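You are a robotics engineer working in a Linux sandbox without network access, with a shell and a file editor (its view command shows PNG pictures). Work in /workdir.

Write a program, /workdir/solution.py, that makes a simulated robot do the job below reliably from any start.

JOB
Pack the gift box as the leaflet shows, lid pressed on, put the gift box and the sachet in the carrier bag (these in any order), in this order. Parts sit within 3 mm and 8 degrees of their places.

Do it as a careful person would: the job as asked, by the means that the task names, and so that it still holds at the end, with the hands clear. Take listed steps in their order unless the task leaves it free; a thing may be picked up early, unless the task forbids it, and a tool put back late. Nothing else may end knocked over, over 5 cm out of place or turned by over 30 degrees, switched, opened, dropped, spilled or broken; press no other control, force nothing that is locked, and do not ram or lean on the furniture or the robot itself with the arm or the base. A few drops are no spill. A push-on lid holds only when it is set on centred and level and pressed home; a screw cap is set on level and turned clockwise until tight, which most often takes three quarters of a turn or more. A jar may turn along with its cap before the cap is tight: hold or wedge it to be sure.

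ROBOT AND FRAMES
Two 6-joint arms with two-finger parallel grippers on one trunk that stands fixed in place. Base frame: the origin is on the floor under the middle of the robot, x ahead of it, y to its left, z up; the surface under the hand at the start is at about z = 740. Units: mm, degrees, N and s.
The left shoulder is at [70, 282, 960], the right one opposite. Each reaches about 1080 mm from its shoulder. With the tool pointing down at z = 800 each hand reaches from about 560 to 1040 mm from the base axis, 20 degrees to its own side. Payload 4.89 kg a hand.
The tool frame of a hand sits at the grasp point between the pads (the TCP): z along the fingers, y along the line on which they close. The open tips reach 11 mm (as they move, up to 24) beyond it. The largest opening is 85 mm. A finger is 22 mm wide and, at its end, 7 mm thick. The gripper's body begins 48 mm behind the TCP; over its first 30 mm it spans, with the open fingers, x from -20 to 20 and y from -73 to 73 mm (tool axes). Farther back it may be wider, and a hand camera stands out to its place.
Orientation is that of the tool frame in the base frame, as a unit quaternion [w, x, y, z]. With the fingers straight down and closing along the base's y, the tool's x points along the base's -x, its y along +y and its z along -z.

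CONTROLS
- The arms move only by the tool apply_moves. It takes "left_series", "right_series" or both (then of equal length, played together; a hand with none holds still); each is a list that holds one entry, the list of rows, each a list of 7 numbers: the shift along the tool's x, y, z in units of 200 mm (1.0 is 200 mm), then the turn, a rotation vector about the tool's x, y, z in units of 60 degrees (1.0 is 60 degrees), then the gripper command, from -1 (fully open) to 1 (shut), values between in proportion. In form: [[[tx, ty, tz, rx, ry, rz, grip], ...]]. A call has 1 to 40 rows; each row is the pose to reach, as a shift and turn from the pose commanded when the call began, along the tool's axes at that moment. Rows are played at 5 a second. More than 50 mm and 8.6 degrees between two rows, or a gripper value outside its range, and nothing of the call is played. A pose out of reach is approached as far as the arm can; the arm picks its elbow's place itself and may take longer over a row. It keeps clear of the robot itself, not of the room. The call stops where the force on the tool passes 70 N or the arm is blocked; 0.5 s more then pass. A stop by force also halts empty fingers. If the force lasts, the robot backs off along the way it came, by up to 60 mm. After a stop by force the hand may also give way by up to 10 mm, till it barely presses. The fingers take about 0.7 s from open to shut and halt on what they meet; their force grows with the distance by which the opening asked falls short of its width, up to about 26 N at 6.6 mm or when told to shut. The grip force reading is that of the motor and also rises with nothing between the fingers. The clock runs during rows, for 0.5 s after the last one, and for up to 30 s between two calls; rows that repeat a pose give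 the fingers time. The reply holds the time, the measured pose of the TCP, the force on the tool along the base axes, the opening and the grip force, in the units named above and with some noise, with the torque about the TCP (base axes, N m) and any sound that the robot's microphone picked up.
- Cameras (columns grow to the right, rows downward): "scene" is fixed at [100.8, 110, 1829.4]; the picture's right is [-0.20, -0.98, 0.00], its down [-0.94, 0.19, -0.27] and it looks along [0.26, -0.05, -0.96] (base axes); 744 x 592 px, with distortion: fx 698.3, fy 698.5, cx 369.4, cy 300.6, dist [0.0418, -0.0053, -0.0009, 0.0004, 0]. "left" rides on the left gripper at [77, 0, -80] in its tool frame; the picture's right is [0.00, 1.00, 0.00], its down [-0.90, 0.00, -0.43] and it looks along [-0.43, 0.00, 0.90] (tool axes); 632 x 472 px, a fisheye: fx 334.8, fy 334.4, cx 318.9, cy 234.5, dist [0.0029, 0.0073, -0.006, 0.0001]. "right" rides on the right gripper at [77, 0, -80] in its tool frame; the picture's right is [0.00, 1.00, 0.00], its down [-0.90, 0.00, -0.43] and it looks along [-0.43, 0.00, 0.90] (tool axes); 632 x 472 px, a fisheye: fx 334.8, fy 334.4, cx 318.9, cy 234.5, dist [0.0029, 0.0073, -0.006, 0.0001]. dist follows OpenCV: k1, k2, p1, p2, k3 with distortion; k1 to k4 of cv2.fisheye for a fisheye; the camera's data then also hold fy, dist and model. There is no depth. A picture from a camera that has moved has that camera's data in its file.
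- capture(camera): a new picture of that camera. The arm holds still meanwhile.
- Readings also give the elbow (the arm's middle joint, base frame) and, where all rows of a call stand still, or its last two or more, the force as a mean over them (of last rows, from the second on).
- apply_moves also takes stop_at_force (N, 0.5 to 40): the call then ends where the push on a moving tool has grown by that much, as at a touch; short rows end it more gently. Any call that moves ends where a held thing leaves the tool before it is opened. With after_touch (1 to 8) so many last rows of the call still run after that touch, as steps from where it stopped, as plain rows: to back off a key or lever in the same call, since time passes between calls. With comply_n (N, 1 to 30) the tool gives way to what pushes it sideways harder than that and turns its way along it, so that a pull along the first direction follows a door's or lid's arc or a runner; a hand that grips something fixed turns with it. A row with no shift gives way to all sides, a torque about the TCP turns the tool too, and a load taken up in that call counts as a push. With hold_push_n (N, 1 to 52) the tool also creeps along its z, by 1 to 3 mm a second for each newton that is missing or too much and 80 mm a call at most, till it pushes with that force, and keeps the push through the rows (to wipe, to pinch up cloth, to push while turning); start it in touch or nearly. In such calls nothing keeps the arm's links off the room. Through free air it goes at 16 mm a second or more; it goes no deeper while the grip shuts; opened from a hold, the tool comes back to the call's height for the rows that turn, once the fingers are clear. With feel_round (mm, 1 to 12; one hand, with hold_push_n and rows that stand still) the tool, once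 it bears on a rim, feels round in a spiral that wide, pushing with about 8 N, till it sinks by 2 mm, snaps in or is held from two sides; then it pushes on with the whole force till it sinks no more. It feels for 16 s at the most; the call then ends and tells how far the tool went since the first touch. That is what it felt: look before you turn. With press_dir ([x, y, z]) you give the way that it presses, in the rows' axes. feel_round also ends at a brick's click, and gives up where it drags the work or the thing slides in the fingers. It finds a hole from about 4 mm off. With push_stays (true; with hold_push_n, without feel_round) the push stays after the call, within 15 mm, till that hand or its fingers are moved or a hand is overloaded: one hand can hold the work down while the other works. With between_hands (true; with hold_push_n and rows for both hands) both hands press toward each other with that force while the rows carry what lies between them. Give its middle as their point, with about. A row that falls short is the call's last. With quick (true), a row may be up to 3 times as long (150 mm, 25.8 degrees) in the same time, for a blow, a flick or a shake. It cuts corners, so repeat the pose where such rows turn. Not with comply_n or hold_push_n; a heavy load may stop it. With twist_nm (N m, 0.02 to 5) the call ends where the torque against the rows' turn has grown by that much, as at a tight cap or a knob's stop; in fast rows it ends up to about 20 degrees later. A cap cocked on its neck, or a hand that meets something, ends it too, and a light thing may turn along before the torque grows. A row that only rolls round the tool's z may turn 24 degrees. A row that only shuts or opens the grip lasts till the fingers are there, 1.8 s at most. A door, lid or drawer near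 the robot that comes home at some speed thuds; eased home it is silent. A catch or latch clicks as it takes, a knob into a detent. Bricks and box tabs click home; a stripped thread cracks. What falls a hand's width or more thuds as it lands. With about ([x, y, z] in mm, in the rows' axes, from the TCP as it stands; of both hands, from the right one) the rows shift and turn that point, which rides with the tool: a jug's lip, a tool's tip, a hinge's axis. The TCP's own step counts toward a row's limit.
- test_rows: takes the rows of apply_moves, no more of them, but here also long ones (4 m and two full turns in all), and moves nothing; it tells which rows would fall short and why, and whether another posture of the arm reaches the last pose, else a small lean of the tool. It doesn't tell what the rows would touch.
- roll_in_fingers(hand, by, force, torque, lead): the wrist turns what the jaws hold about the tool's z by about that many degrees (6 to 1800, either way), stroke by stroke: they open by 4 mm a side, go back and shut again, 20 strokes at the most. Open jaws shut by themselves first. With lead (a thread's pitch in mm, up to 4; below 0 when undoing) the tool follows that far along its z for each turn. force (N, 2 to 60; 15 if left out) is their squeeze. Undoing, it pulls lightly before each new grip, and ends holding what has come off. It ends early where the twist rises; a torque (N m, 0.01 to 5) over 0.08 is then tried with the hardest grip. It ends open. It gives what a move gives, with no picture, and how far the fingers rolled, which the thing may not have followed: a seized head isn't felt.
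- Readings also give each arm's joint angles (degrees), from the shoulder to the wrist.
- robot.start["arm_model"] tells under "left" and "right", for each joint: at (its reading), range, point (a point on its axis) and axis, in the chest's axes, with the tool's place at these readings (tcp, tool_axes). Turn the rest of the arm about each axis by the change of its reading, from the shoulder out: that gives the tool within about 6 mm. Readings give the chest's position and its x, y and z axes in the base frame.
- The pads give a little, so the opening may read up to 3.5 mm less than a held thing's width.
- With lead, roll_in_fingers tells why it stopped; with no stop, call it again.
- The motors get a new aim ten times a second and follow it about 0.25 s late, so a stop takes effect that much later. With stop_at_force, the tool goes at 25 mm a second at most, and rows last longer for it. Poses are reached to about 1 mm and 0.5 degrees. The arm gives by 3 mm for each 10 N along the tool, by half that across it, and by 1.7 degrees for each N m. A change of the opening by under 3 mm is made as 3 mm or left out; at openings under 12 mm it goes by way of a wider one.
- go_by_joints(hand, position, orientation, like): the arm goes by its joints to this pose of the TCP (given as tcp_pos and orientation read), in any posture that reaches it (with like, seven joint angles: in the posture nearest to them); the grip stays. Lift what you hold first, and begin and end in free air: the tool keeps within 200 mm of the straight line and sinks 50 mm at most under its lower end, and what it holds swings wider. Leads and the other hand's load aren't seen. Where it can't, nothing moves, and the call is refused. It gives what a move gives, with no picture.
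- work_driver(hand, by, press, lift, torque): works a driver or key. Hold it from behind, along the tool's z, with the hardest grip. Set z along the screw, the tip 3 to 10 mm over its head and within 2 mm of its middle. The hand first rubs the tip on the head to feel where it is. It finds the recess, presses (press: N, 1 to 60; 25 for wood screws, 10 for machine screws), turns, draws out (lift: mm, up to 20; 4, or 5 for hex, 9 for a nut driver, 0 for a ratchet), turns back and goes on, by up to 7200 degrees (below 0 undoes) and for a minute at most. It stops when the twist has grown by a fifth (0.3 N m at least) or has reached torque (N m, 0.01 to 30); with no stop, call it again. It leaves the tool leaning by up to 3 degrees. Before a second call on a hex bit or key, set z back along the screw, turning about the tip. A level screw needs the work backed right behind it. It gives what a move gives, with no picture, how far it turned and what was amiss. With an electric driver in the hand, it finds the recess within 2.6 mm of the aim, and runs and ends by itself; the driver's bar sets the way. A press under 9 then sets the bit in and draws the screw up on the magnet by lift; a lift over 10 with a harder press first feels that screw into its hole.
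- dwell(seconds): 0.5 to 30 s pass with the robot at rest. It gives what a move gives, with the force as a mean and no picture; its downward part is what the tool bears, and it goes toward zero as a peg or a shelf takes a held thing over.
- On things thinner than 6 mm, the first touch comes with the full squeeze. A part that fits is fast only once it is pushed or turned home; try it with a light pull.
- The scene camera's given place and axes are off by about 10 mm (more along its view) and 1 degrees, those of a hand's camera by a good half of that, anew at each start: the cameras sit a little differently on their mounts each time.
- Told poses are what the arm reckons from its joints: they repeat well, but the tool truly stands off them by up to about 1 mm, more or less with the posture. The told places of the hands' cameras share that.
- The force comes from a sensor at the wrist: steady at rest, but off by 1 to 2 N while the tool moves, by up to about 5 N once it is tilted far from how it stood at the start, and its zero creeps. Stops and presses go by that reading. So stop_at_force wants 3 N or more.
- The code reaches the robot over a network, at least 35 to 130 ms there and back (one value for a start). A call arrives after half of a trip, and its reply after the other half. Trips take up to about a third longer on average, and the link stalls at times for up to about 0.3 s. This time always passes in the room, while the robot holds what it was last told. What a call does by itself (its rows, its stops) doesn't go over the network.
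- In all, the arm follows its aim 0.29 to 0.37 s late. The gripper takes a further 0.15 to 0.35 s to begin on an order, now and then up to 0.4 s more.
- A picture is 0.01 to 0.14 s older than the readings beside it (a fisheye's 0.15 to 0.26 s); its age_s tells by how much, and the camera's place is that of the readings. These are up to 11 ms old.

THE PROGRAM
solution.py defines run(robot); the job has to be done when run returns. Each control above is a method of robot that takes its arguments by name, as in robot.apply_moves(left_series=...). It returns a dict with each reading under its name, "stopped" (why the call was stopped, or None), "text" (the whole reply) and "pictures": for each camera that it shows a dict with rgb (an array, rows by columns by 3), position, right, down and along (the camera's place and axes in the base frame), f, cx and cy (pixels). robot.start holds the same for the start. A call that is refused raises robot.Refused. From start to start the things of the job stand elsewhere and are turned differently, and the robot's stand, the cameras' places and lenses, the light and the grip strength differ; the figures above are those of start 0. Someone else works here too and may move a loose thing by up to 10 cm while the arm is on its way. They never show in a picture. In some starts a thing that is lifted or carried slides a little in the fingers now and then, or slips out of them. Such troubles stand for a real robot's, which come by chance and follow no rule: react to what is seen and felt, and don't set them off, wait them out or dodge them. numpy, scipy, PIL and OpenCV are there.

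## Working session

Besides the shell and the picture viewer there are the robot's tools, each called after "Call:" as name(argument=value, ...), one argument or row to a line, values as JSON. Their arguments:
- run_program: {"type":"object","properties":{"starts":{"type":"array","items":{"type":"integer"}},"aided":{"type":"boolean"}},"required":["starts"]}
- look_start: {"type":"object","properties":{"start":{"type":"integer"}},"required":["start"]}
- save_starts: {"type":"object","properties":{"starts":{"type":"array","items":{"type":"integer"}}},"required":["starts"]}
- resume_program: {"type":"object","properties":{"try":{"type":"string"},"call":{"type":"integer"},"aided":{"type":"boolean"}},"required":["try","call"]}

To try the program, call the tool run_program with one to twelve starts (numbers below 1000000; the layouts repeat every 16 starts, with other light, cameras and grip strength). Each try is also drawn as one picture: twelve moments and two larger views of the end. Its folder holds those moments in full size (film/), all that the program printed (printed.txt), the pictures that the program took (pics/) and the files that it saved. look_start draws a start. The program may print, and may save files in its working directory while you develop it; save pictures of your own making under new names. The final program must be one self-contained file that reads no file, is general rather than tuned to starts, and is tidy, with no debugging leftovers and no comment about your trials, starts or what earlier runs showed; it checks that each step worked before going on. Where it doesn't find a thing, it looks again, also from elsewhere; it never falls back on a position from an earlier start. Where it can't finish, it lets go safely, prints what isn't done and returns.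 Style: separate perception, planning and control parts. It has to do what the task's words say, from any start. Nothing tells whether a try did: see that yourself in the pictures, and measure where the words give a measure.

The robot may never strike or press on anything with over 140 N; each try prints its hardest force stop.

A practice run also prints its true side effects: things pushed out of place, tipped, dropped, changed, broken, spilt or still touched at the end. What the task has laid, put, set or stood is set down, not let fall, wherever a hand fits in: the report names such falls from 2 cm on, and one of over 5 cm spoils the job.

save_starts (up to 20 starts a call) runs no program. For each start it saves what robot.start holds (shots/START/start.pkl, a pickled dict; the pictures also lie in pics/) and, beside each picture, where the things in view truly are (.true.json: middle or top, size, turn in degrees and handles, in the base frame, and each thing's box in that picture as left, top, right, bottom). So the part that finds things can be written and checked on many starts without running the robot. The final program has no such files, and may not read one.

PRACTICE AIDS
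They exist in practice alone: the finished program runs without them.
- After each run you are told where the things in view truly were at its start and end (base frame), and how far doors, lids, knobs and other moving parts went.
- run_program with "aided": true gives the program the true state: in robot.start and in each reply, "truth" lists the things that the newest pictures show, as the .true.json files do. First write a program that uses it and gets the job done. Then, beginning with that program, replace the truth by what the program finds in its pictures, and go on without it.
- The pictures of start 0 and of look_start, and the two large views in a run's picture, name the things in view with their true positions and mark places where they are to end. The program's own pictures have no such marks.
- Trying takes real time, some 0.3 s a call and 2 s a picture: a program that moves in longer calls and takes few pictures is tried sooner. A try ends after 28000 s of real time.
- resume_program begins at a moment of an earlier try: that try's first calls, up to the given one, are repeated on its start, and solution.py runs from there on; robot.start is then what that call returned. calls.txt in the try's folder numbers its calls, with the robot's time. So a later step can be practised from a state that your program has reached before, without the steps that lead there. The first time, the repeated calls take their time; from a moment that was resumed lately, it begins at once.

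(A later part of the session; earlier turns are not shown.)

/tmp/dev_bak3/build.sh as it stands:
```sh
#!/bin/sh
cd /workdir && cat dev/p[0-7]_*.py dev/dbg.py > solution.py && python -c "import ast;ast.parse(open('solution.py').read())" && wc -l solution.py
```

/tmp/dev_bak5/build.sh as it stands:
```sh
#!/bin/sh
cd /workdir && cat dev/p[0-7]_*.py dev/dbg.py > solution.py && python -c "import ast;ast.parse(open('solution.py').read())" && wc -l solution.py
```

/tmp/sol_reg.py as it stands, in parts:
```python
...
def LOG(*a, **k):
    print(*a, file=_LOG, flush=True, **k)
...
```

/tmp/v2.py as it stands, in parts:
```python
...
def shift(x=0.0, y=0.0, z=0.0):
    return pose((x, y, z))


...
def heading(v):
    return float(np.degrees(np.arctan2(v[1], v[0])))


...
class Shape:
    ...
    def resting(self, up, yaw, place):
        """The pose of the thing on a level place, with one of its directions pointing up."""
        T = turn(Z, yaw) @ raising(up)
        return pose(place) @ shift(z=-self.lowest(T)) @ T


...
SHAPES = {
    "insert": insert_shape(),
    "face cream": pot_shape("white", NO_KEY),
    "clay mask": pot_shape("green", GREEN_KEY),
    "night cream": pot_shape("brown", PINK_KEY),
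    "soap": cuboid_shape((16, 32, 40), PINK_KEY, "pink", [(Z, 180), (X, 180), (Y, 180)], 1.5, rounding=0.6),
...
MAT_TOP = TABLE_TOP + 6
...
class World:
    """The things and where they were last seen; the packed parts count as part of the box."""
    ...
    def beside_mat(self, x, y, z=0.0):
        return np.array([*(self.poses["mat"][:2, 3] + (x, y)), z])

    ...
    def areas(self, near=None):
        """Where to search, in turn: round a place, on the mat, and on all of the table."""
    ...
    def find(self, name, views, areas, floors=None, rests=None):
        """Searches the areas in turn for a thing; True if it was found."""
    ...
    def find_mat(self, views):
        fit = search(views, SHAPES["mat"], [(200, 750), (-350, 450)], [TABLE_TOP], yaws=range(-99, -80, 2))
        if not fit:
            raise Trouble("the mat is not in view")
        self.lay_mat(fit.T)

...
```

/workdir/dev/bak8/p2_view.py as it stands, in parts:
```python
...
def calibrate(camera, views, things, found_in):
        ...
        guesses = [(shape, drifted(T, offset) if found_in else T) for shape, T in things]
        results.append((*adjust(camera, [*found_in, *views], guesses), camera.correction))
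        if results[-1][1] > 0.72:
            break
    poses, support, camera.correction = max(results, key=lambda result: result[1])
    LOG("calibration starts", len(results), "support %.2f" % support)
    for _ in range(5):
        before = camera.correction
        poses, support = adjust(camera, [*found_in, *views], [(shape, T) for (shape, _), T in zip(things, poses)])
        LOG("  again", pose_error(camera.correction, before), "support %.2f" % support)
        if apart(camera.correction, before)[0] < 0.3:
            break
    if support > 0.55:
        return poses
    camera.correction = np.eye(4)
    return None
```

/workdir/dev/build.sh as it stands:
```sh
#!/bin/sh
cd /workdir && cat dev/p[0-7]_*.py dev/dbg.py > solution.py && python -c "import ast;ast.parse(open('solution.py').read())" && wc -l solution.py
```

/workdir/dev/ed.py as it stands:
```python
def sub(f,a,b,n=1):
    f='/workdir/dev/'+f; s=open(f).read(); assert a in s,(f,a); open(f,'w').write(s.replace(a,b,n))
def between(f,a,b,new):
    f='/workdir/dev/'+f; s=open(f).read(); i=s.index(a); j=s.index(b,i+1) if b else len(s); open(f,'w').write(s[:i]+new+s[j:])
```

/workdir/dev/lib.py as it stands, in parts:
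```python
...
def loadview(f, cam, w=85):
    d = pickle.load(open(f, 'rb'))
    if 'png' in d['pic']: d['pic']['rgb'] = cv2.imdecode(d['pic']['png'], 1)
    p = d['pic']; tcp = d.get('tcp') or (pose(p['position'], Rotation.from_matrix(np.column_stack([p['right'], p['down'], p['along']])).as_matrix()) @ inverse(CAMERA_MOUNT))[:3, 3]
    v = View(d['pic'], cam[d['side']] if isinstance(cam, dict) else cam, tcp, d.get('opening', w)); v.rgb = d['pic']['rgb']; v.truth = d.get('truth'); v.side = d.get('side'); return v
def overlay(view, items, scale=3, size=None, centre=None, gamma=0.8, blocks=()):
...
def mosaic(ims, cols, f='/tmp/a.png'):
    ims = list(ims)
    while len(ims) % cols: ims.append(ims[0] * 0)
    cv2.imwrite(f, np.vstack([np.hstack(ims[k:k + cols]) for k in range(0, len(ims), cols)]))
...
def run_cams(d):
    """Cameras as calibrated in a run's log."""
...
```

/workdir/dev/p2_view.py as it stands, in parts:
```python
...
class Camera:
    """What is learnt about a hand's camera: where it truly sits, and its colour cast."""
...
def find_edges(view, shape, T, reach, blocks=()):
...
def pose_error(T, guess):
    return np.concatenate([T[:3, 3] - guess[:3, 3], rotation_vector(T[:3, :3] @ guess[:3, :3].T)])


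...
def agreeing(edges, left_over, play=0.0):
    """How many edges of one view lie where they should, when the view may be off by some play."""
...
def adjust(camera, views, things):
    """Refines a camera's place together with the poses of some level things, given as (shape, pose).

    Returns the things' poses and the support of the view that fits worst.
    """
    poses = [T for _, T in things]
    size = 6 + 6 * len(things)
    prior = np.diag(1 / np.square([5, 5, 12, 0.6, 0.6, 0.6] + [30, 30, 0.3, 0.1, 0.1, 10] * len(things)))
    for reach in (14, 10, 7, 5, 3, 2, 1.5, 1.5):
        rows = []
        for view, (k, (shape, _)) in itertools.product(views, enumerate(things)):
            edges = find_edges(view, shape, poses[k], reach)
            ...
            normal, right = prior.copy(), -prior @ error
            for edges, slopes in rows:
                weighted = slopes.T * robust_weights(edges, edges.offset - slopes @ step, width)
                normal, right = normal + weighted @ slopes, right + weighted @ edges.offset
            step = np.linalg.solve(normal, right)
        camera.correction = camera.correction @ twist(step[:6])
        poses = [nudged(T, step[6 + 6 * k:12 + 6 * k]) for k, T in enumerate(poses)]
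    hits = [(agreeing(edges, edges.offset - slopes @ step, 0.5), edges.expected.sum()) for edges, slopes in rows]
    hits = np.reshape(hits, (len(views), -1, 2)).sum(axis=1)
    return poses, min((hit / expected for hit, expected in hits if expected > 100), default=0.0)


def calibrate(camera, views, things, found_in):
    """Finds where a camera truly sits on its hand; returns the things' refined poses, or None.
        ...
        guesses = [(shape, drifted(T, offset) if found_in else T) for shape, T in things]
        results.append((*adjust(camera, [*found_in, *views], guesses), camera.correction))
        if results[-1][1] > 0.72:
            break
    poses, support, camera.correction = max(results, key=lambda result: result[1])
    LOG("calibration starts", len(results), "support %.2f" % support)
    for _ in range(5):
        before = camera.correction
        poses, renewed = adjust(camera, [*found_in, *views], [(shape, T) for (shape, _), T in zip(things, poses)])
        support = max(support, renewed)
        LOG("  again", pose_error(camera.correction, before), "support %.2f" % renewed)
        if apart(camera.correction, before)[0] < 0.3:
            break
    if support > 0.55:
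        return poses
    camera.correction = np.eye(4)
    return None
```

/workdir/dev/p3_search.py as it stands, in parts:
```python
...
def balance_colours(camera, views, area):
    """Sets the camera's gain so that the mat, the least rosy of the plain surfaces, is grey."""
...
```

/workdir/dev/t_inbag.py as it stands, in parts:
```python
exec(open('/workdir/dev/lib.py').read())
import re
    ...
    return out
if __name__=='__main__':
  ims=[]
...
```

```bash
cd /workdir && sed -n 1,45p runs/041_start315/log.txt | cut -c1-180; awk '/put the box into/{f=1} f' runs/041_start317/log.txt | grep -v capture | cut -c1-170 | head -120
```

```text
===== find the things 0 
#1 t5.3 left  [269.3, 689.5, 1079.5] F [0.0, 0.0, 0.0] w 85.3 0.1  
#2 t9.2 right  [309.7, -329.3, 1070.0] F [0.0, 0.1, 0.4] w 85.3 0.0  
#4 t14.4 left  [361.6, 330.7, 1000.3] F [0.1, 0.8, 0.6] w 85.3 0.1  
#5 capture left
#7 t16.6 left  [359.5, 189.9, 1000.5] F [0.6, 0.8, 0.6] w 85.3 0.1  
#8 capture left
#10 t18.8 left  [360.1, 49.7, 999.7] F [0.3, 0.6, 0.6] w 85.3 0.1  
#11 capture left
#13 t21.2 left  [360.3, -89.7, 1000.3] F [0.1, 0.7, 0.6] w 85.3 0.1  
#14 capture left
proposals 6
proposals 4
box refit 4 [np.float64(0.89)] 452 col 0.85 moved [-0.02  0.    0.04] err [ 2.5  2.5 10.3] tilt 2.3
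proposals 53
insert refit 4 [np.float64(0.9)] 910 col 1.00 moved [-0.01 -0.01 -0.01] err [ 2.8  2.6 11.6] tilt 0.5
#16 t37.0 left  [364.4, -1.2, 924.2] F [0.4, -0.8, 0.3] w 85.3 0.0  
#17 t39.6 left  [365.5, 12.2, 913.4] F [0.1, -0.5, 0.3] w 85.3 0.1  
#18 capture left
#20 t44.9 left  [454.4, 43.0, 880.5] F [1.2, 0.2, 0.0] w 85.3 0.0  
#21 capture left
#23 t47.6 left  [350.9, -76.5, 925.0] F [-1.2, 0.0, 1.0] w 85.3 0.0  
#24 capture left
#26 t53.5 left  [440.2, -20.0, 871.0] F [-0.5, -0.6, 0.4] w 85.3 0.0  
#27 capture left
#29 t56.0 left  [344.2, -57.7, 960.3] F [0.4, 1.3, 0.7] w 85.3 0.1  
#30 capture left
calibration starts 70 support 0.36
  again [ 0.    0.02 -0.01  0.    0.   -0.  ] support 0.36
calibrated left [0. 0. 0. 0. 0. 0.] [0.] [1.23 1.24 1.33] None
TROUBLE the pictures of the box and the insert do not agree w030.pkl 
===== find the things 1 recover
===== find the things 1 
#31 t92.3 left  [282.2, 556.2, 1076.4] F [-0.1, -0.6, 0.7] w 85.3 0.1  
#32 t94.6 left  [270.7, 689.8, 1079.9] F [-0.1, -0.2, 0.1] w 85.3 0.1  
#33 t95.9 right  [309.9, -330.2, 1069.5] F [0.6, 0.1, -0.1] w 85.3 0.1  
#35 t100.8 left  [358.9, 330.1, 1025.7] F [0.5, 0.4, 0.9] w 85.3 0.0  
#36 capture left
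#38 t103.0 left  [360.0, 190.3, 1024.2] F [0.9, 1.1, 0.5] w 85.3 0.0  
#39 capture left
#41 t105.2 left  [360.3, 49.8, 1025.2] F [0.6, 1.0, 1.0] w 85.3 0.0  
#42 capture left
#44 t107.5 left  [360.3, -89.8, 1024.4] F [0.5, 0.5, 0.7] w 85.3 0.0  
#45 capture left
proposals 6
===== put the box into the bag 0 
#303 t516.2 right  [432.5, -292.5, 1043.1] F [1.4, 0.1, -0.7] w 0.0 22.0  
#306 t517.9 right  [433.6, -219.0, 1004.4] F [0.7, -0.7, -0.6] w 0.0 22.4  
#309 t525.0 right  [432.2, -277.2, 1044.4] F [0.2, 0.7, -0.7] w 0.0 21.9  
#310 t528.1 right  [432.9, -288.0, 1052.0] F [0.3, 0.2, -0.3] w 0.0 22.4  
bag refit 3 [np.float64(0.77), np.float64(0.74)] 450 col 0.83 moved [ 0.1  -0.37  0.06] err [1.8 0.4 0.5] tilt 0.0
box transfers 1 [('right', 0.8, True)]
#315 t535.7 right  [472.3, -146.2, 958.5] F [0.5, -0.1, 0.1] w 0.0 21.7  
#316 t542.0 right  [505.3, -29.6, 882.6] F [0.3, -0.3, 0.6] w 0.0 22.0  
box refit 1 [np.float64(0.86), np.float64(0.84)] 222 col 1.02 moved [ 1.16  0.46 -0.21] err [ 1.7  0.2 16.3] tilt 0.0
box newest 0.84 222
#318 t544.0 right  [505.3, -29.6, 882.6] F [0.1, -0.5, 0.5] w 76.4 0.0  
#320 t550.9 right  [499.4, -30.3, 881.2] F [0.1, -0.5, -0.1] w 76.4 0.2  
#321 t557.4 right  [493.0, -29.5, 869.8] F [0.4, 0.2, 0.2] w 76.4 0.1  
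box refit 2 [np.float64(0.9), np.float64(0.89)] 362 col 0.99 moved [-0.29 -0.09 -0.16] err [ 1.4  0.1 16.2] tilt 0.0
box newest 0.94 140
#323 t559.4 right  [494.2, -29.8, 823.6] F [0.1, -0.7, 0.1] w 76.4 0.0  
box refit 3 [np.float64(0.88), np.float64(0.87)] 502 col 0.96 moved [ 0.08 -0.13 -0.05] err [ 1.5 -0.1 16.1] tilt 0.0
box newest 0.81 140
#325 t562.2 right {'stop_at_force': 6} [493.4, -30.3, 794.6] F [0.5, 0.3, 0.1] M [-0.05, 0.07, 0.03] w 76.4 0.0  
#326 t563.7 right  [493.5, -30.2, 794.6] F [1.0, 0.3, 0.2] w 58.1 9.6  
TRUTH box [493.0, -30.0, 755.0] -> [492.0, -30.0, 780.0] 0
TRUTH insert [493.0, -29.0, 762.0] -> [492.0, -30.0, 787.0] 0
TRUTH face cream [493.0, 36.0, 770.0] -> [493.0, 36.0, 795.0] 0
TRUTH clay mask [493.0, -6.0, 770.0] -> [492.0, -6.0, 795.0] 0
TRUTH night cream [494.0, -48.0, 770.0] -> [493.0, -49.0, 795.0] 0
TRUTH soap [493.0, -83.0, 770.0] -> [492.0, -84.0, 795.0] 0
TRUTH tag [493.0, -106.0, 770.0] -> [493.0, -106.0, 795.0] 0
#327 t565.4 right  [493.2, -30.7, 819.5] F [0.0, -0.4, -3.1] w 58.1 9.0  
box lifted, error [ 0.01 -0.    0.42  0.   -0.31  0.  ]
#329 t568.4 right  [343.4, -131.8, 899.6] F [0.3, -0.4, -2.6] w 58.1 9.8  
box in hand [-0.53  0.16 -0.19  0.15  0.22  0.08] s 0.61 96
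bag newest 0.00 0
#332 t576.6 right  [432.3, -371.6, 980.4] F [0.4, 0.1, -3.0] w 58.1 9.7  
#333 t585.3 right {'stop_at_force': 3.5} [432.4, -370.1, 822.2] F [0.3, -0.1, -1.9] M [-0.02, 0.01, 0.01] w 58.1 9.2  
TRUTH box [432.0, -370.0, 783.0] -> [432.0, -390.0, 750.0] 0
TRUTH insert [432.0, -369.0, 790.0] -> [432.0, -389.0, 757.0] 0
TRUTH face cream [432.0, -303.0, 798.0] -> [432.0, -324.0, 765.0] 0
TRUTH clay mask [431.0, -345.0, 798.0] -> [432.0, -366.0, 765.0] 0
TRUTH night cream [433.0, -388.0, 798.0] -> [433.0, -408.0, 765.0] 0
TRUTH soap [432.0, -423.0, 798.0] -> [432.0, -443.0, 765.0] 0
TRUTH tag [433.0, -446.0, 798.0] -> [433.0, -466.0, 765.0] 0
#334 t589.0 right {'stop_at_force': 3.5} [433.0, -390.5, 788.9] F [0.4, -0.1, -2.4] M [-0.01, 0.05, 0.01] w 58.1 9.6 stopped in row 16 (right hand): the force on the tool
box BAG short -0.4
#335 t590.5 right  [433.0, -390.5, 789.1] F [0.6, 0.1, -0.4] w 65.5 0.1  
#336 t592.2 right  [433.2, -390.6, 821.3] F [0.2, -0.5, -0.3] w 65.5 0.1  
#337 t594.1 right  [433.2, -390.6, 821.2] F [-0.2, -0.5, -0.5] w 0.0 24.8  
#338 t595.6 right  [433.2, -390.6, 821.2] F [0.0, -0.5, -0.4] w 0.0 25.3  
#339 t598.7 right  [433.1, -390.2, 929.9] F [0.0, 0.1, -0.4] w 0.0 24.5  
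#340 t600.1 right  [433.1, -390.2, 929.9] F [0.0, 0.0, 0.2] w 0.0 24.9  
#341 t602.9 right  [432.5, -390.0, 1009.8] F [0.4, -0.2, -0.3] w 0.0 25.1  
#343 t609.7 right  [432.7, -310.7, 1036.6] F [1.0, -0.4, -0.2] w 0.0 25.2  
#344 t612.8 right  [432.7, -292.7, 1042.1] F [1.1, -0.7, -0.3] w 0.0 25.4  
#347 t614.4 right  [433.0, -219.2, 1005.7] F [1.3, -1.2, -0.8] w 0.0 25.3  
#350 t621.4 right  [433.1, -275.5, 1043.2] F [0.4, 0.0, -0.1] w 0.0 24.4  
#351 t624.7 right  [432.6, -288.7, 1051.1] F [0.0, -0.1, -0.7] w 0.0 25.1  
bag refit 3 [np.float64(0.74), np.float64(0.73)] 450 col 0.84 moved [ 4.42 -0.69 -0.02] err [ 2.2 -0.3  0.5] tilt 0.0
bag change 0.197 seen 0.83
===== put the sachet into the bag 0 
#354 t631.8 right  [436.3, -293.2, 1044.6] F [0.6, 0.1, -0.2] w 0.0 25.0  
#355 t634.9 right  [436.9, -293.1, 1042.1] F [0.7, 0.2, -0.7] w 0.0 25.2  
#358 t636.6 right  [436.9, -220.1, 1005.2] F [1.3, -0.3, -0.3] w 0.0 24.2  
#361 t643.6 right  [437.4, -277.2, 1043.9] F [0.5, 0.2, -0.7] w 0.0 25.1  
#362 t646.7 right  [437.2, -289.5, 1051.4] F [0.8, -0.7, 0.5] w 0.0 24.9  
bag refit 3 [np.float64(0.76), np.float64(0.74)] 450 col 0.83 moved [0.11 0.6  0.04] err [2.3 0.3 0.5] tilt 0.0
sachet transfers 1 [('right', 0.9, True)]
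#367 t656.2 right  [382.8, 25.4, 904.6] F [0.2, -0.5, 1.0] w 0.0 25.5  
#368 t662.1 right  [558.6, 255.6, 905.4] F [0.6, -1.1, 0.0] w 0.0 25.1  
sachet refit 1 [np.float64(0.88), np.float64(0.75), np.float64(0.52)] 106 col 0.98 moved [ 0.42 -0.23  0.19] err [ 1.2  0.1 -0.2] tilt 0.7
sachet newest 0.88 106
#370 t664.0 right  [558.6, 255.6, 905.4] F [0.7, -1.0, -0.1] w 33.9 0.0  
#372 t669.4 right  [545.1, 254.9, 923.8] F [0.3, 0.2, -0.1] w 33.9 0.1  
sachet refit 2 [np.float64(0.83), np.float64(0.75), np.float64(0.61)] 234 col 0.97 moved [ 0.31 -0.01  0.5 ] err [1.5 0.1 0.3] tilt 0.5
sachet newest 0.75 128
#374 t671.3 right  [545.9, 254.6, 879.2] F [0.3, 0.4, 0.4] w 33.9 0.2  
sachet refit 3 [np.float64(0.77), np.float64(0.74), np.float64(0.64)] 363 col 0.97 moved [-0.33 -0.09 -0.75] err [ 1.2  0.  -0.5] tilt 0.0
sachet newest 0.70 129
sachet around 0.69 128 (0.07231716846415155, 0.07965462387978062)
#376 t674.1 right {'stop_at_force': 6} [545.9, 255.1, 848.6] F [0.0, -0.4, 0.6] M [0.06, 0.01, 0.02] w 33.9 0.0  
#377 t675.8 right  [545.9, 255.1, 848.5] F [0.3, -0.6, 0.3] w 2.3 25.0  
#378 t677.5 right  [545.6, 255.0, 873.1] F [0.1, 0.3, -1.0] w 2.3 25.5  
sachet lifted, error [ 0.11 -0.    0.13  0.    0.    0.  ]
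#380 t683.0 right  [347.1, -130.6, 953.6] F [0.0, 0.7, -0.3] w 2.3 24.7  
bag newest 0.83 135
#383 t686.2 right  [436.3, -294.6, 1033.4] F [0.1, -0.2, -0.8] w 2.3 25.6  
#384 t694.9 right {'stop_at_force': 3.5} [435.9, -275.7, 896.3] F [0.4, -0.5, -0.2] M [0.06, 0.06, 0.04] w 2.3 24.9  
#385 t698.6 right {'stop_at_force': 3.5} [436.8, -275.3, 842.7] F [0.1, -0.4, 1.0] M [0.08, 0.04, 0.02] w 2.3 25.7 stopped in row 16 (right hand): the force on the tool c
sachet BAG short -0.3
#386 t700.1 right  [436.8, -275.2, 842.7] F [0.5, -0.3, 0.5] w 12.9 0.2  
#387 t701.8 right  [436.8, -275.1, 874.7] F [0.5, 0.5, -0.2] w 12.9 0.0  
#388 t703.2 right  [436.8, -275.0, 874.7] F [0.6, 0.0, 0.1] w 0.0 25.3  
#389 t704.7 right  [436.8, -275.0, 874.7] F [0.5, 0.3, -0.1] w 0.0 24.9  
#390 t706.8 right  [437.1, -274.9, 929.7] F [0.1, 0.2, -0.3] w 0.0 24.9  
#391 t708.3 right  [437.2, -274.9, 929.7] F [-0.2, 0.1, -0.4] w 0.0 24.0  
#392 t711.0 right  [436.4, -275.4, 1010.0] F [0.3, 0.2, -0.7] w 0.0 25.7  
#394 t716.6 right  [437.7, -292.6, 1042.1] F [1.0, -0.1, -0.6] w 0.0 25.0  
#397 t718.3 right  [437.9, -220.2, 1005.4] F [0.5, -0.6, -0.4] w 0.0 24.9  
#400 t725.4 right  [436.9, -277.6, 1044.2] F [0.8, 0.5, -0.3] w 0.0 25.3  
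#401 t728.5 right  [437.3, -288.4, 1051.5] F [0.3, 0.2, 0.1] w 0.0 25.0  
bag refit 3 [np.float64(0.78), np.float64(0.76)] 456 col 0.84 moved [-0.33 -0.06  0.01] err [2.  0.2 0.5] tilt 0.0
bag change 0.050 seen 0.83
#404 t733.6 right  [310.9, -403.0, 1070.4] F [0.6, 0.0, -0.2] w 0.0 25.1  
real 1000 in calls 918 cpu 81 calls 404
```

```bash
cd /workdir && cat dev/lib.py | head -80; cat dev/t_first.py | head -60
```

```text
import glob, pickle, json, sys, time, os
src = ''.join(open(f).read() for f in sorted(glob.glob('/workdir/dev/p[0-9]*_*.py')))
exec(compile(src, 'sol', 'exec'), globals())
np.set_printoptions(precision=2, suppress=True, linewidth=170)
NAMES = {'gift box': 'box', 'black box insert': 'insert', 'mini face cream pot': 'face cream', 'mini clay mask pot': 'clay mask', 'mini night cream pot': 'night cream', 'pink guest soap': 'soap', 'small thank-you tag': 'tag', 'gold box lid': 'lid', 'sachet': 'sachet', 'carrier bag': 'bag'}
def truth_of(s):
    out = {}
    for c in ('scene', 'left', 'right'):
        for t in json.load(open(f'/workdir/shots/{s % 16}/pics/000_{c}.true.json'))['things']:
            if t['name'] in NAMES: out.setdefault(NAMES[t['name']], t)
    return out
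def tpose(t): return pose(t['centre']) @ turn(Z, t.get('yaw', -90))
def toolpose(st, h):
    q = st[h + '_orientation']; return pose(st[h + '_tcp_pos'], Rotation.from_quat(list(q[1:]) + [q[0]]).as_matrix())
def loadview(f, cam, w=85):
    d = pickle.load(open(f, 'rb'))
    if 'png' in d['pic']: d['pic']['rgb'] = cv2.imdecode(d['pic']['png'], 1)
    p = d['pic']; tcp = d.get('tcp') or (pose(p['position'], Rotation.from_matrix(np.column_stack([p['right'], p['down'], p['along']])).as_matrix()) @ inverse(CAMERA_MOUNT))[:3, 3]
    v = View(d['pic'], cam[d['side']] if isinstance(cam, dict) else cam, tcp, d.get('opening', w)); v.rgb = d['pic']['rgb']; v.truth = d.get('truth'); v.side = d.get('side'); return v
def overlay(view, items, scale=3, size=None, centre=None, gamma=0.8, blocks=()):
    im = cv2.resize((255 * np.clip(view.raw / 255, 0, 1) ** gamma).astype(np.uint8)[..., ::-1].copy(), None, fx=scale, fy=scale, interpolation=cv2.INTER_CUBIC)
    for shape, T in items:
        e = find_edges(view, shape, T, 1.5, blocks)
        for uv, w, o in zip(view.pixels(e.points), e.weight / e.expected, e.offset):
            cv2.circle(im, tuple(int(round(x * 4)) for x in (uv + 0.5) * scale - 0.5), 4, (0, 255, 0) if w > 0.3 and abs(o) < 1 else (0, 0, 255), -1, shift=2)
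    if size:
        c = (view.pixels(items[0][1][:3, 3]) if centre is None else np.array(centre)) * scale
        im = cv2.getRectSubPix(im, size, (float(c[0]), float(c[1])))
    return im
def mosaic(ims, cols, f='/tmp/a.png'):
    ims = list(ims)
    while len(ims) % cols: ims.append(ims[0] * 0)
    cv2.imwrite(f, np.vstack([np.hstack(ims[k:k + cols]) for k in range(0, len(ims), cols)]))
def survey_dir(s): return glob.glob(f'/workdir/runs/0[01][09]_start{s}')[0]
def survey(s, cams=None):
    cams = cams or {'left': Camera(), 'right': Camera()}
    V = [loadview(f, cams) for f in sorted(glob.glob(survey_dir(s) + '/v*.pkl'))]
    tr = {}
    for v in V:
        for t in v.truth:
            tr.setdefault({**NAMES, 'gift kit board': 'mat', 'gift box leaflet': 'leaflet'}.get(t['name'], t['name']), t)
    return cams, V[:7], V[7:], tr
def calibrated(s):
    c = pickle.load(open('/workdir/dev/cal_survey.pkl', 'rb'))[s]
    return survey(s, {h: Camera(T, margin=2) for h, T in c.items()})
def true_pose(n, t):
    T = tpose(t)
    if n == 'mat': T[2, 3] = 743
    if n == 'leaflet': T = shift(-23, 0, 1) @ T @ turn(X, 60)
    return T
QUIET = [True]
def LOG(*a, **k):
    if not QUIET[0]: print(*a, **k)
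def ERR(name, T): return T[:3, 3].round(1)
def true_world(s):
    """World from the survey pictures of start s (16..31)."""
    f = f'/workdir/dev/world{s}.pkl'
    w = World()
    if not os.path.exists(f):
        cams, VL, VR, tr = calibrated(s)
        balance_colours(cams['left'], VL[:4], [(250, 600), (-100, 350)])
        for n in ('mat', 'leaflet'): w.poses[n] = true_pose(n, tr[n])
        w.poses['bag'] = true_pose('bag', tr['bag'])
        for n in ['box', 'insert', 'lid', 'sachet', 'clay mask', 'night cream', 'soap', 'face cream', 'tag']:
            assert w.find(n, VL, w.areas(tr[n]['centre'])[(1 if n in ('box', 'insert', 'lid', 'sachet') else 0):]), n
        pickle.dump(w.poses, open(f, 'wb'))
    w.poses = pickle.load(open(f, 'rb')); w.side_wall = w.poses['bag'][1, 3] - 262
    return w
def run_cams(d):
    """Cameras as calibrated in a run's log."""
    import re
    cams = {'left': Camera(), 'right': Camera()}
    for l in open(d + '/log.txt'):
        if l.startswith('calibrated'):
            a = [np.array(x.split(), float) for x in re.findall(r'\[([-\d\.\s]+)\]', l)[:3]]
            cams[l.split()[1]] = Camera(pose(a[0][:3], twist(a[0])[:3, :3]), a[2], 2.0)
    return cams
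def run_views(d, nums, cams=None):
    cams = cams or run_cams(d)
    return [loadview(f'{d}/v{n:03d}.pkl', cams) for n in nums]
exec(open('/workdir/dev/t_dump.py').read())
import re
def first(d):
    L=open(d+'/log.txt').read().split('\n')
    N=[int(x.split()[0][1:]) for x in L if ' capture left' in x][:4]
    cam=Camera(); V=[loadview(d+'/v%03d.pkl'%n,cam) for n in N]
    if len(V)<4 or not V[0].truth: return None
    tr={}
    for v in V:
        for t in v.truth: tr.setdefault({**NAMES,'gift kit board':'mat'}.get(t['name'],t['name']),t)
    w=World(); balance_colours(cam,V,[(250, 600), (-100, 350)])
    try: w.find_mat(V)
    except Trouble: return 'BAD  no mat'
    out=[]; ok=True
    if 'mat' in tr:
        e=(w.poses['mat'][:3,3]-tr['mat']['centre'])[:2]; out.append(e.round()); ok&=np.abs(e).max()<40
    for n in ('box','insert'):
        if not w.find(n,V,w.areas()): return 'BAD  no '+n
        e=w.poses[n][:3,3]-tr[n]['centre']; out.append(e.round()); ok&=np.abs(e).max()<30
    return ('ok   ' if ok else 'OFF  ')+' '.join(map(str,out))
part,parts=int(sys.argv[2]),int(sys.argv[3]); seen=set()
for d in sorted(glob.glob('/workdir/runs/'+sys.argv[1]))[::-1]:
    s=d.split('start')[1]
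    if s in seen or not os.path.exists(d+'/v005.pkl'): continue
    seen.add(s)
    if len(seen)%parts==part:
        t0=time.time(); r=first(d)
        if r: print(r,d[-12:],round(time.time()-t0),flush=True)
```

```bash
cd /workdir && cat > dev/t_cal.py <<'E'
exec(open('/workdir/dev/lib.py').read())
import re
def first_set(d):
    L=open(d+'/log.txt').read().split('calibration starts')[0].split('\n')
    N=[int(x.split()[0][1:]) for x in L if ' capture left' in x]
    k=sum(1 for x in open(d+'/log.txt').read().split('proposals')[0].split('\n') if 'capture' in x)
    k=max(k,len([x for x in open(d+'/log.txt').read().split('box refit')[0].split('\n') if 'capture' in x]))
    cam=Camera(); V=[loadview(d+'/v%03d.pkl'%n,cam) for n in N]
    return cam,V[:k],V[k:]
if __name__=='__main__':
  for d in sys.argv[1:]:
    cam,F,A=first_set(d)
    w=World(); balance_colours(cam,F[:4],[(250, 600), (-100, 350)]); w.find_mat(F[:4])
    for n in ('box','insert'): w.find(n,F,w.areas())
    names=['insert','box']
    balance_colours(cam,A,[(c - 150, c + 150) for c in w.beside_mat(0, 0)[:2]])
    level=[SHAPES[name].resting(Z, heading(w.poses[name][:3, 0]), (*w.poses[name][:2, 3], MAT_TOP)) for name in names]
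    things=[(SHAPES[n],T) for n,T in zip(names,level)]
    for off in [(0,0,0),(0,0,12)]:
        cam.correction=shift(*off)
        poses,s=adjust(cam,F+A,things)
        poses,s=adjust(cam,F+A,[(sh,T) for (sh,_),T in zip(things,poses)])
        print(d,off,pose_error(cam.correction,np.eye(4)),s)
        for v in F+A:
            print('   ',[(round(agreeing(e,e.offset,0.5)),round(e.expected.sum())) for e in [find_edges(v,sh,T,1.5) for (sh,_),T in zip(things,poses)]])
    ims=[overlay(v,[(sh,T) for (sh,_),T in zip(things,poses)],scale=1) for v in F+A]
    mosaic(ims,3,'/tmp/cal_%s.png'%d[-3:])
E
python3 dev/t_cal.py runs/041_start315 runs/040_start332
```

```text
runs/041_start315 (0, 0, 0) [-0.08  0.79 10.81  0.08 -0.47  0.34] 0.3591832022074458
    [(52, 124), (29, 101)]
    [(329, 354), (124, 146)]
    [(326, 350), (103, 108)]
    [(308, 334), (178, 189)]
    [(322, 334), (197, 201)]
    [(331, 350), (124, 127)]
    [(341, 367), (224, 227)]
    [(281, 297), (116, 135)]
    [(315, 334), (192, 203)]
runs/041_start315 (0, 0, 12) [-0.08  0.79 10.81  0.08 -0.47  0.34] 0.3591976402084331
    [(52, 124), (29, 101)]
    [(329, 354), (124, 146)]
    [(326, 350), (103, 108)]
    [(308, 334), (178, 189)]
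    [(322, 334), (197, 201)]
    [(331, 350), (124, 127)]
    [(341, 367), (224, 227)]
    [(281, 297), (116, 135)]
    [(315, 334), (192, 203)]
runs/040_start332 (0, 0, 0) [ 2.02  2.12 -1.19  0.32 -0.19 -0.1 ] 0.32579377719120844
    [(0, 0), (0, 0)]
    [(32, 99), (0, 0)]
    [(251, 272), (13, 17)]
    [(307, 328), (155, 161)]
    [(318, 334), (181, 198)]
    [(331, 350), (125, 132)]
    [(342, 367), (214, 227)]
    [(277, 301), (124, 156)]
runs/040_start332 (0, 0, 12) [ 2.02  2.12 -1.19  0.32 -0.19 -0.1 ] 0.3256602444833266
    [(0, 0), (0, 0)]
    [(33, 99), (0, 0)]
    [(251, 272), (13, 17)]
    [(307, 328), (155, 161)]
    [(318, 334), (181, 198)]
    [(331, 350), (125, 132)]
    [(342, 367), (214, 227)]
    [(277, 301), (124, 156)]
```

View /tmp/cal_315.png

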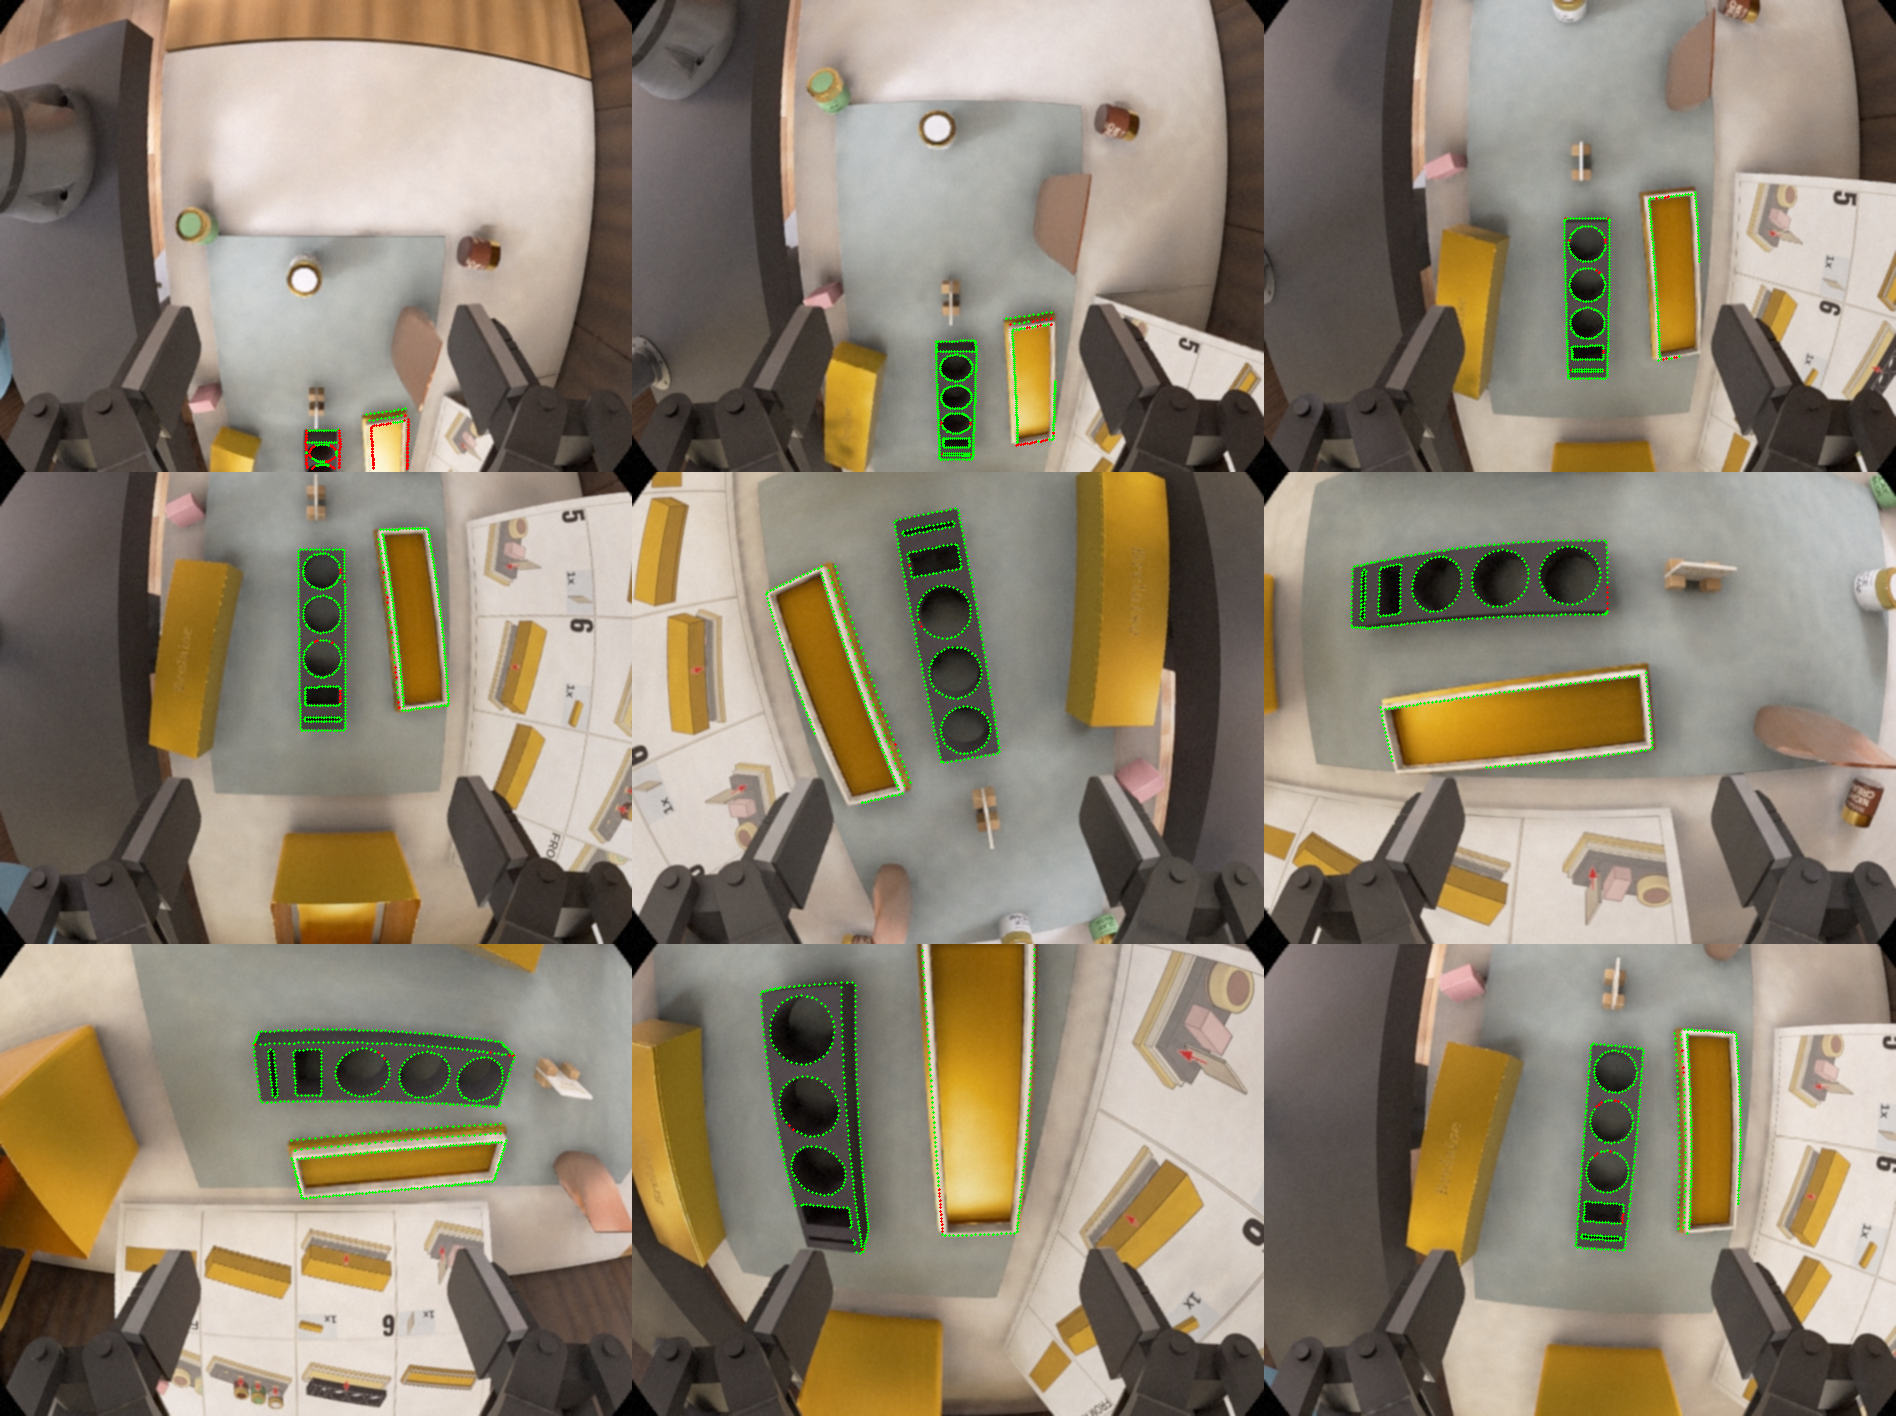

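```bash
cd /workdir && python3 - <<'E'
exec(open('/workdir/dev/ed.py').read())
sub('p2_view.py','''        poses, renewed = adjust(camera, [*found_in, *views], [(shape, T) for (shape, _), T in zip(things, poses)])
        support = max(support, renewed)
        LOG("  again", pose_error(camera.correction, before), "support %.2f" % renewed)
''','''        poses, support = adjust(camera, [*found_in, *views], [(shape, T) for (shape, _), T in zip(things, poses)])
        LOG("  again", pose_error(camera.correction, before), "support %.2f" % support)
''')
sub('p2_view.py','''    hits = np.reshape(hits, (len(views), -1, 2)).sum(axis=1)
    return poses, min((hit / expected for hit, expected in hits if expected > 100), default=0.0)
''','''    hits, expected = np.reshape(hits, (len(views), -1, 2)).sum(axis=1).T
    return poses, min((hits / np.maximum(expected, 100))[expected >= 0.6 * expected.max()])
''')
sub('p2_view.py','''Returns the things' poses and the support of the view that fits worst.''','''Returns the things' poses and the worst support among the views that show most of them.''')
E
python3 dev/t_cal.py runs/041_start315 runs/040_start332 | grep runs
cat > dev/t_cal2.py <<'E'
__name__='x'
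exec(open('/workdir/dev/t_cal.py').read())
QUIET[0]=True
part,parts=int(sys.argv[1]),int(sys.argv[2])
ds=[d for d in sorted(glob.glob('/workdir/runs/0[34][0-9]_*')) if os.path.exists(d+'/v005.pkl') and os.path.exists(d+'/log.txt') and 'calibration starts' in open(d+'/log.txt').read()]
ds=[d for d in ds if d.split('/')[-1][:3] in ('033','034','036','037','040')]
for d in ds[part::parts]:
  try:
    cam,F,A=first_set(d)
    w=World(); balance_colours(cam,F[:4],[(250, 600), (-100, 350)]); w.find_mat(F[:4])
    for n in ('box','insert'): w.find(n,F,w.areas())
    names=['insert','box']
    balance_colours(cam,A,[(c - 150, c + 150) for c in w.beside_mat(0, 0)[:2]])
    level=[SHAPES[name].resting(Z, heading(w.poses[name][:3, 0]), (*w.poses[name][:2, 3], MAT_TOP)) for name in names]
    ok=calibrate(cam,A,[(SHAPES[n],T) for n,T in zip(names,level)],F)
    ref=run_cams(d)['left'].correction
    print(d[-12:], 'ok' if ok else 'FAIL', pose_error(cam.correction,ref), flush=True)
  except Exception as e: print(d[-12:],'EXC',repr(e)[:80],flush=True)
E
nproc; for k in 0 1 2 3; do (OMP_NUM_THREADS=1 timeout 500 python3 dev/t_cal2.py $k 4 > /tmp/cal2_$k.txt 2>&1 &) ; done; sleep 240; cat /tmp/cal2_*.txt | sort | head -70
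```

```text
runs/041_start315 (0, 0, 0) [-0.08  0.79 10.81  0.08 -0.47  0.34] 0.9056910078984989
runs/041_start315 (0, 0, 12) [-0.08  0.79 10.81  0.08 -0.47  0.34] 0.905687365973519
runs/040_start332 (0, 0, 0) [ 2.02  2.12 -1.19  0.32 -0.19 -0.1 ] 0.8773336505689233
runs/040_start332 (0, 0, 12) [ 2.02  2.12 -1.19  0.32 -0.19 -0.1 ] 0.8773611049296425
2
033_start160 ok [-0. -0. -0. -0. -0. -0.]
033_start162 ok [-0.  0. -0. -0. -0.  0.]
033_start163 ok [ 0. -0.  0.  0.  0. -0.]
033_start164 ok [-0. -0. -0. -0. -0.  0.]
033_start165 ok [ 0.25  0.11  0.02  0.02 -0.05 -0.05]
033_start166 ok [-0.  0. -0. -0.  0. -0.]
033_start167 ok [-0.  0.  0. -0.  0. -0.]
033_start168 ok [ 0.  0. -0.  0. -0. -0.]
033_start169 ok [ 0. -0.  0. -0. -0.  0.]
033_start170 ok [ 0. -0. -0. -0.  0.  0.]
033_start171 ok [ 0. -0. -0. -0. -0. -0.]
034_start172 ok [-0. -0.  0.  0. -0. -0.]
034_start173 ok [-0.  0.  0.  0.  0.  0.]
034_start174 ok [ 0.   -0.   -0.   -0.    0.   -0.01]
034_start175 ok [-0.  0.  0.  0.  0.  0.]
034_start176 ok [ 0.  0. -0.  0. -0.  0.]
034_start177 ok [ 0.  0.  0.  0.  0. -0.]
034_start178 ok [-0. -0. -0. -0. -0.  0.]
034_start179 ok [-0.1  -0.15  0.12 -0.01  0.01 -0.01]
034_start180 ok [ 0. -0. -0. -0.  0.  0.]
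034_start181 ok [ 0. -0.  0. -0.  0. -0.]
034_start182 ok [-0.  0. -0.  0. -0.  0.]
034_start183 ok [ 0. -0.  0. -0.  0. -0.]
036_start300 ok [ 0.  0.  0. -0. -0.  0.]
036_start301 ok [-0.  0. -0.  0.  0. -0.]
036_start302 ok [-0.  0.  0.  0.  0.  0.]
036_start303 ok [ 0. -0. -0. -0. -0.  0.]
036_start304 ok [ 0. -0.  0.  0. -0. -0.]
036_start305 ok [ 0.02 -0.06  0.03 -0.01 -0.01 -0.  ]
036_start306 ok [ 0.  0.  0.  0. -0.  0.]
036_start307 ok [ 0.  0.  0. -0. -0. -0.]
036_start308 ok [ 0.  0. -0. -0. -0. -0.]
036_start309 ok [ 0. -0. -0.  0.  0.  0.]
036_start310 ok [ 0.  0.  0.  0. -0. -0.]
036_start311 ok [-0.   -0.    0.01 -0.    0.   -0.  ]
037_start312 ok [-0.    0.   -0.01  0.    0.   -0.  ]
037_start313 ok [ 0. -0. -0. -0.  0. -0.]
037_start314 ok [ 0.01  0.   -0.    0.    0.    0.  ]
037_start315 ok [ 0.  0. -0.  0. -0. -0.]
037_start316 ok [-0. -0. -0. -0. -0.  0.]
037_start317 ok [-0.  0. -0. -0. -0. -0.]
037_start318 ok [ 0.  0.  0. -0.  0. -0.]
037_start319 ok [-0. -0. -0.  0.  0. -0.]
037_start320 ok [-0.  0. -0.  0. -0. -0.]
037_start321 ok [-0.  0.  0. -0. -0.  0.]
037_start322 ok [ 0.  0. -0.  0.  0. -0.]
037_start323 ok [-0. -0.  0.  0. -0. -0.]
040_start315 ok [-0. -0. -0.  0.  0.  0.]
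040_start317 ok [-0. -0. -0. -0.  0.  0.]
040_start324 ok [-0.  0. -0. -0. -0.  0.]
040_start325 ok [-0.  0. -0.  0.  0.  0.]
040_start326 ok [ 0.  0.  0. -0. -0.  0.]
040_start327 ok [ 0. -0.  0. -0. -0.  0.]
040_start328 ok [-0. -0. -0. -0. -0.  0.]
040_start329 ok [-0.    0.   -0.01  0.    0.   -0.  ]
040_start330 ok [ 0.  0. -0. -0.  0. -0.]
040_start331 ok [-0.  0.  0. -0.  0.  0.]
040_start332 ok [ 0.78  0.23 -0.09  0.01 -0.19  0.06]
040_start333 ok [-0.  0. -0.  0. -0.  0.]
```

```bash
cd /workdir && sh dev/build.sh && pgrep -f t_cal2 | wc -l
```

```text
2503 solution.py
0
```

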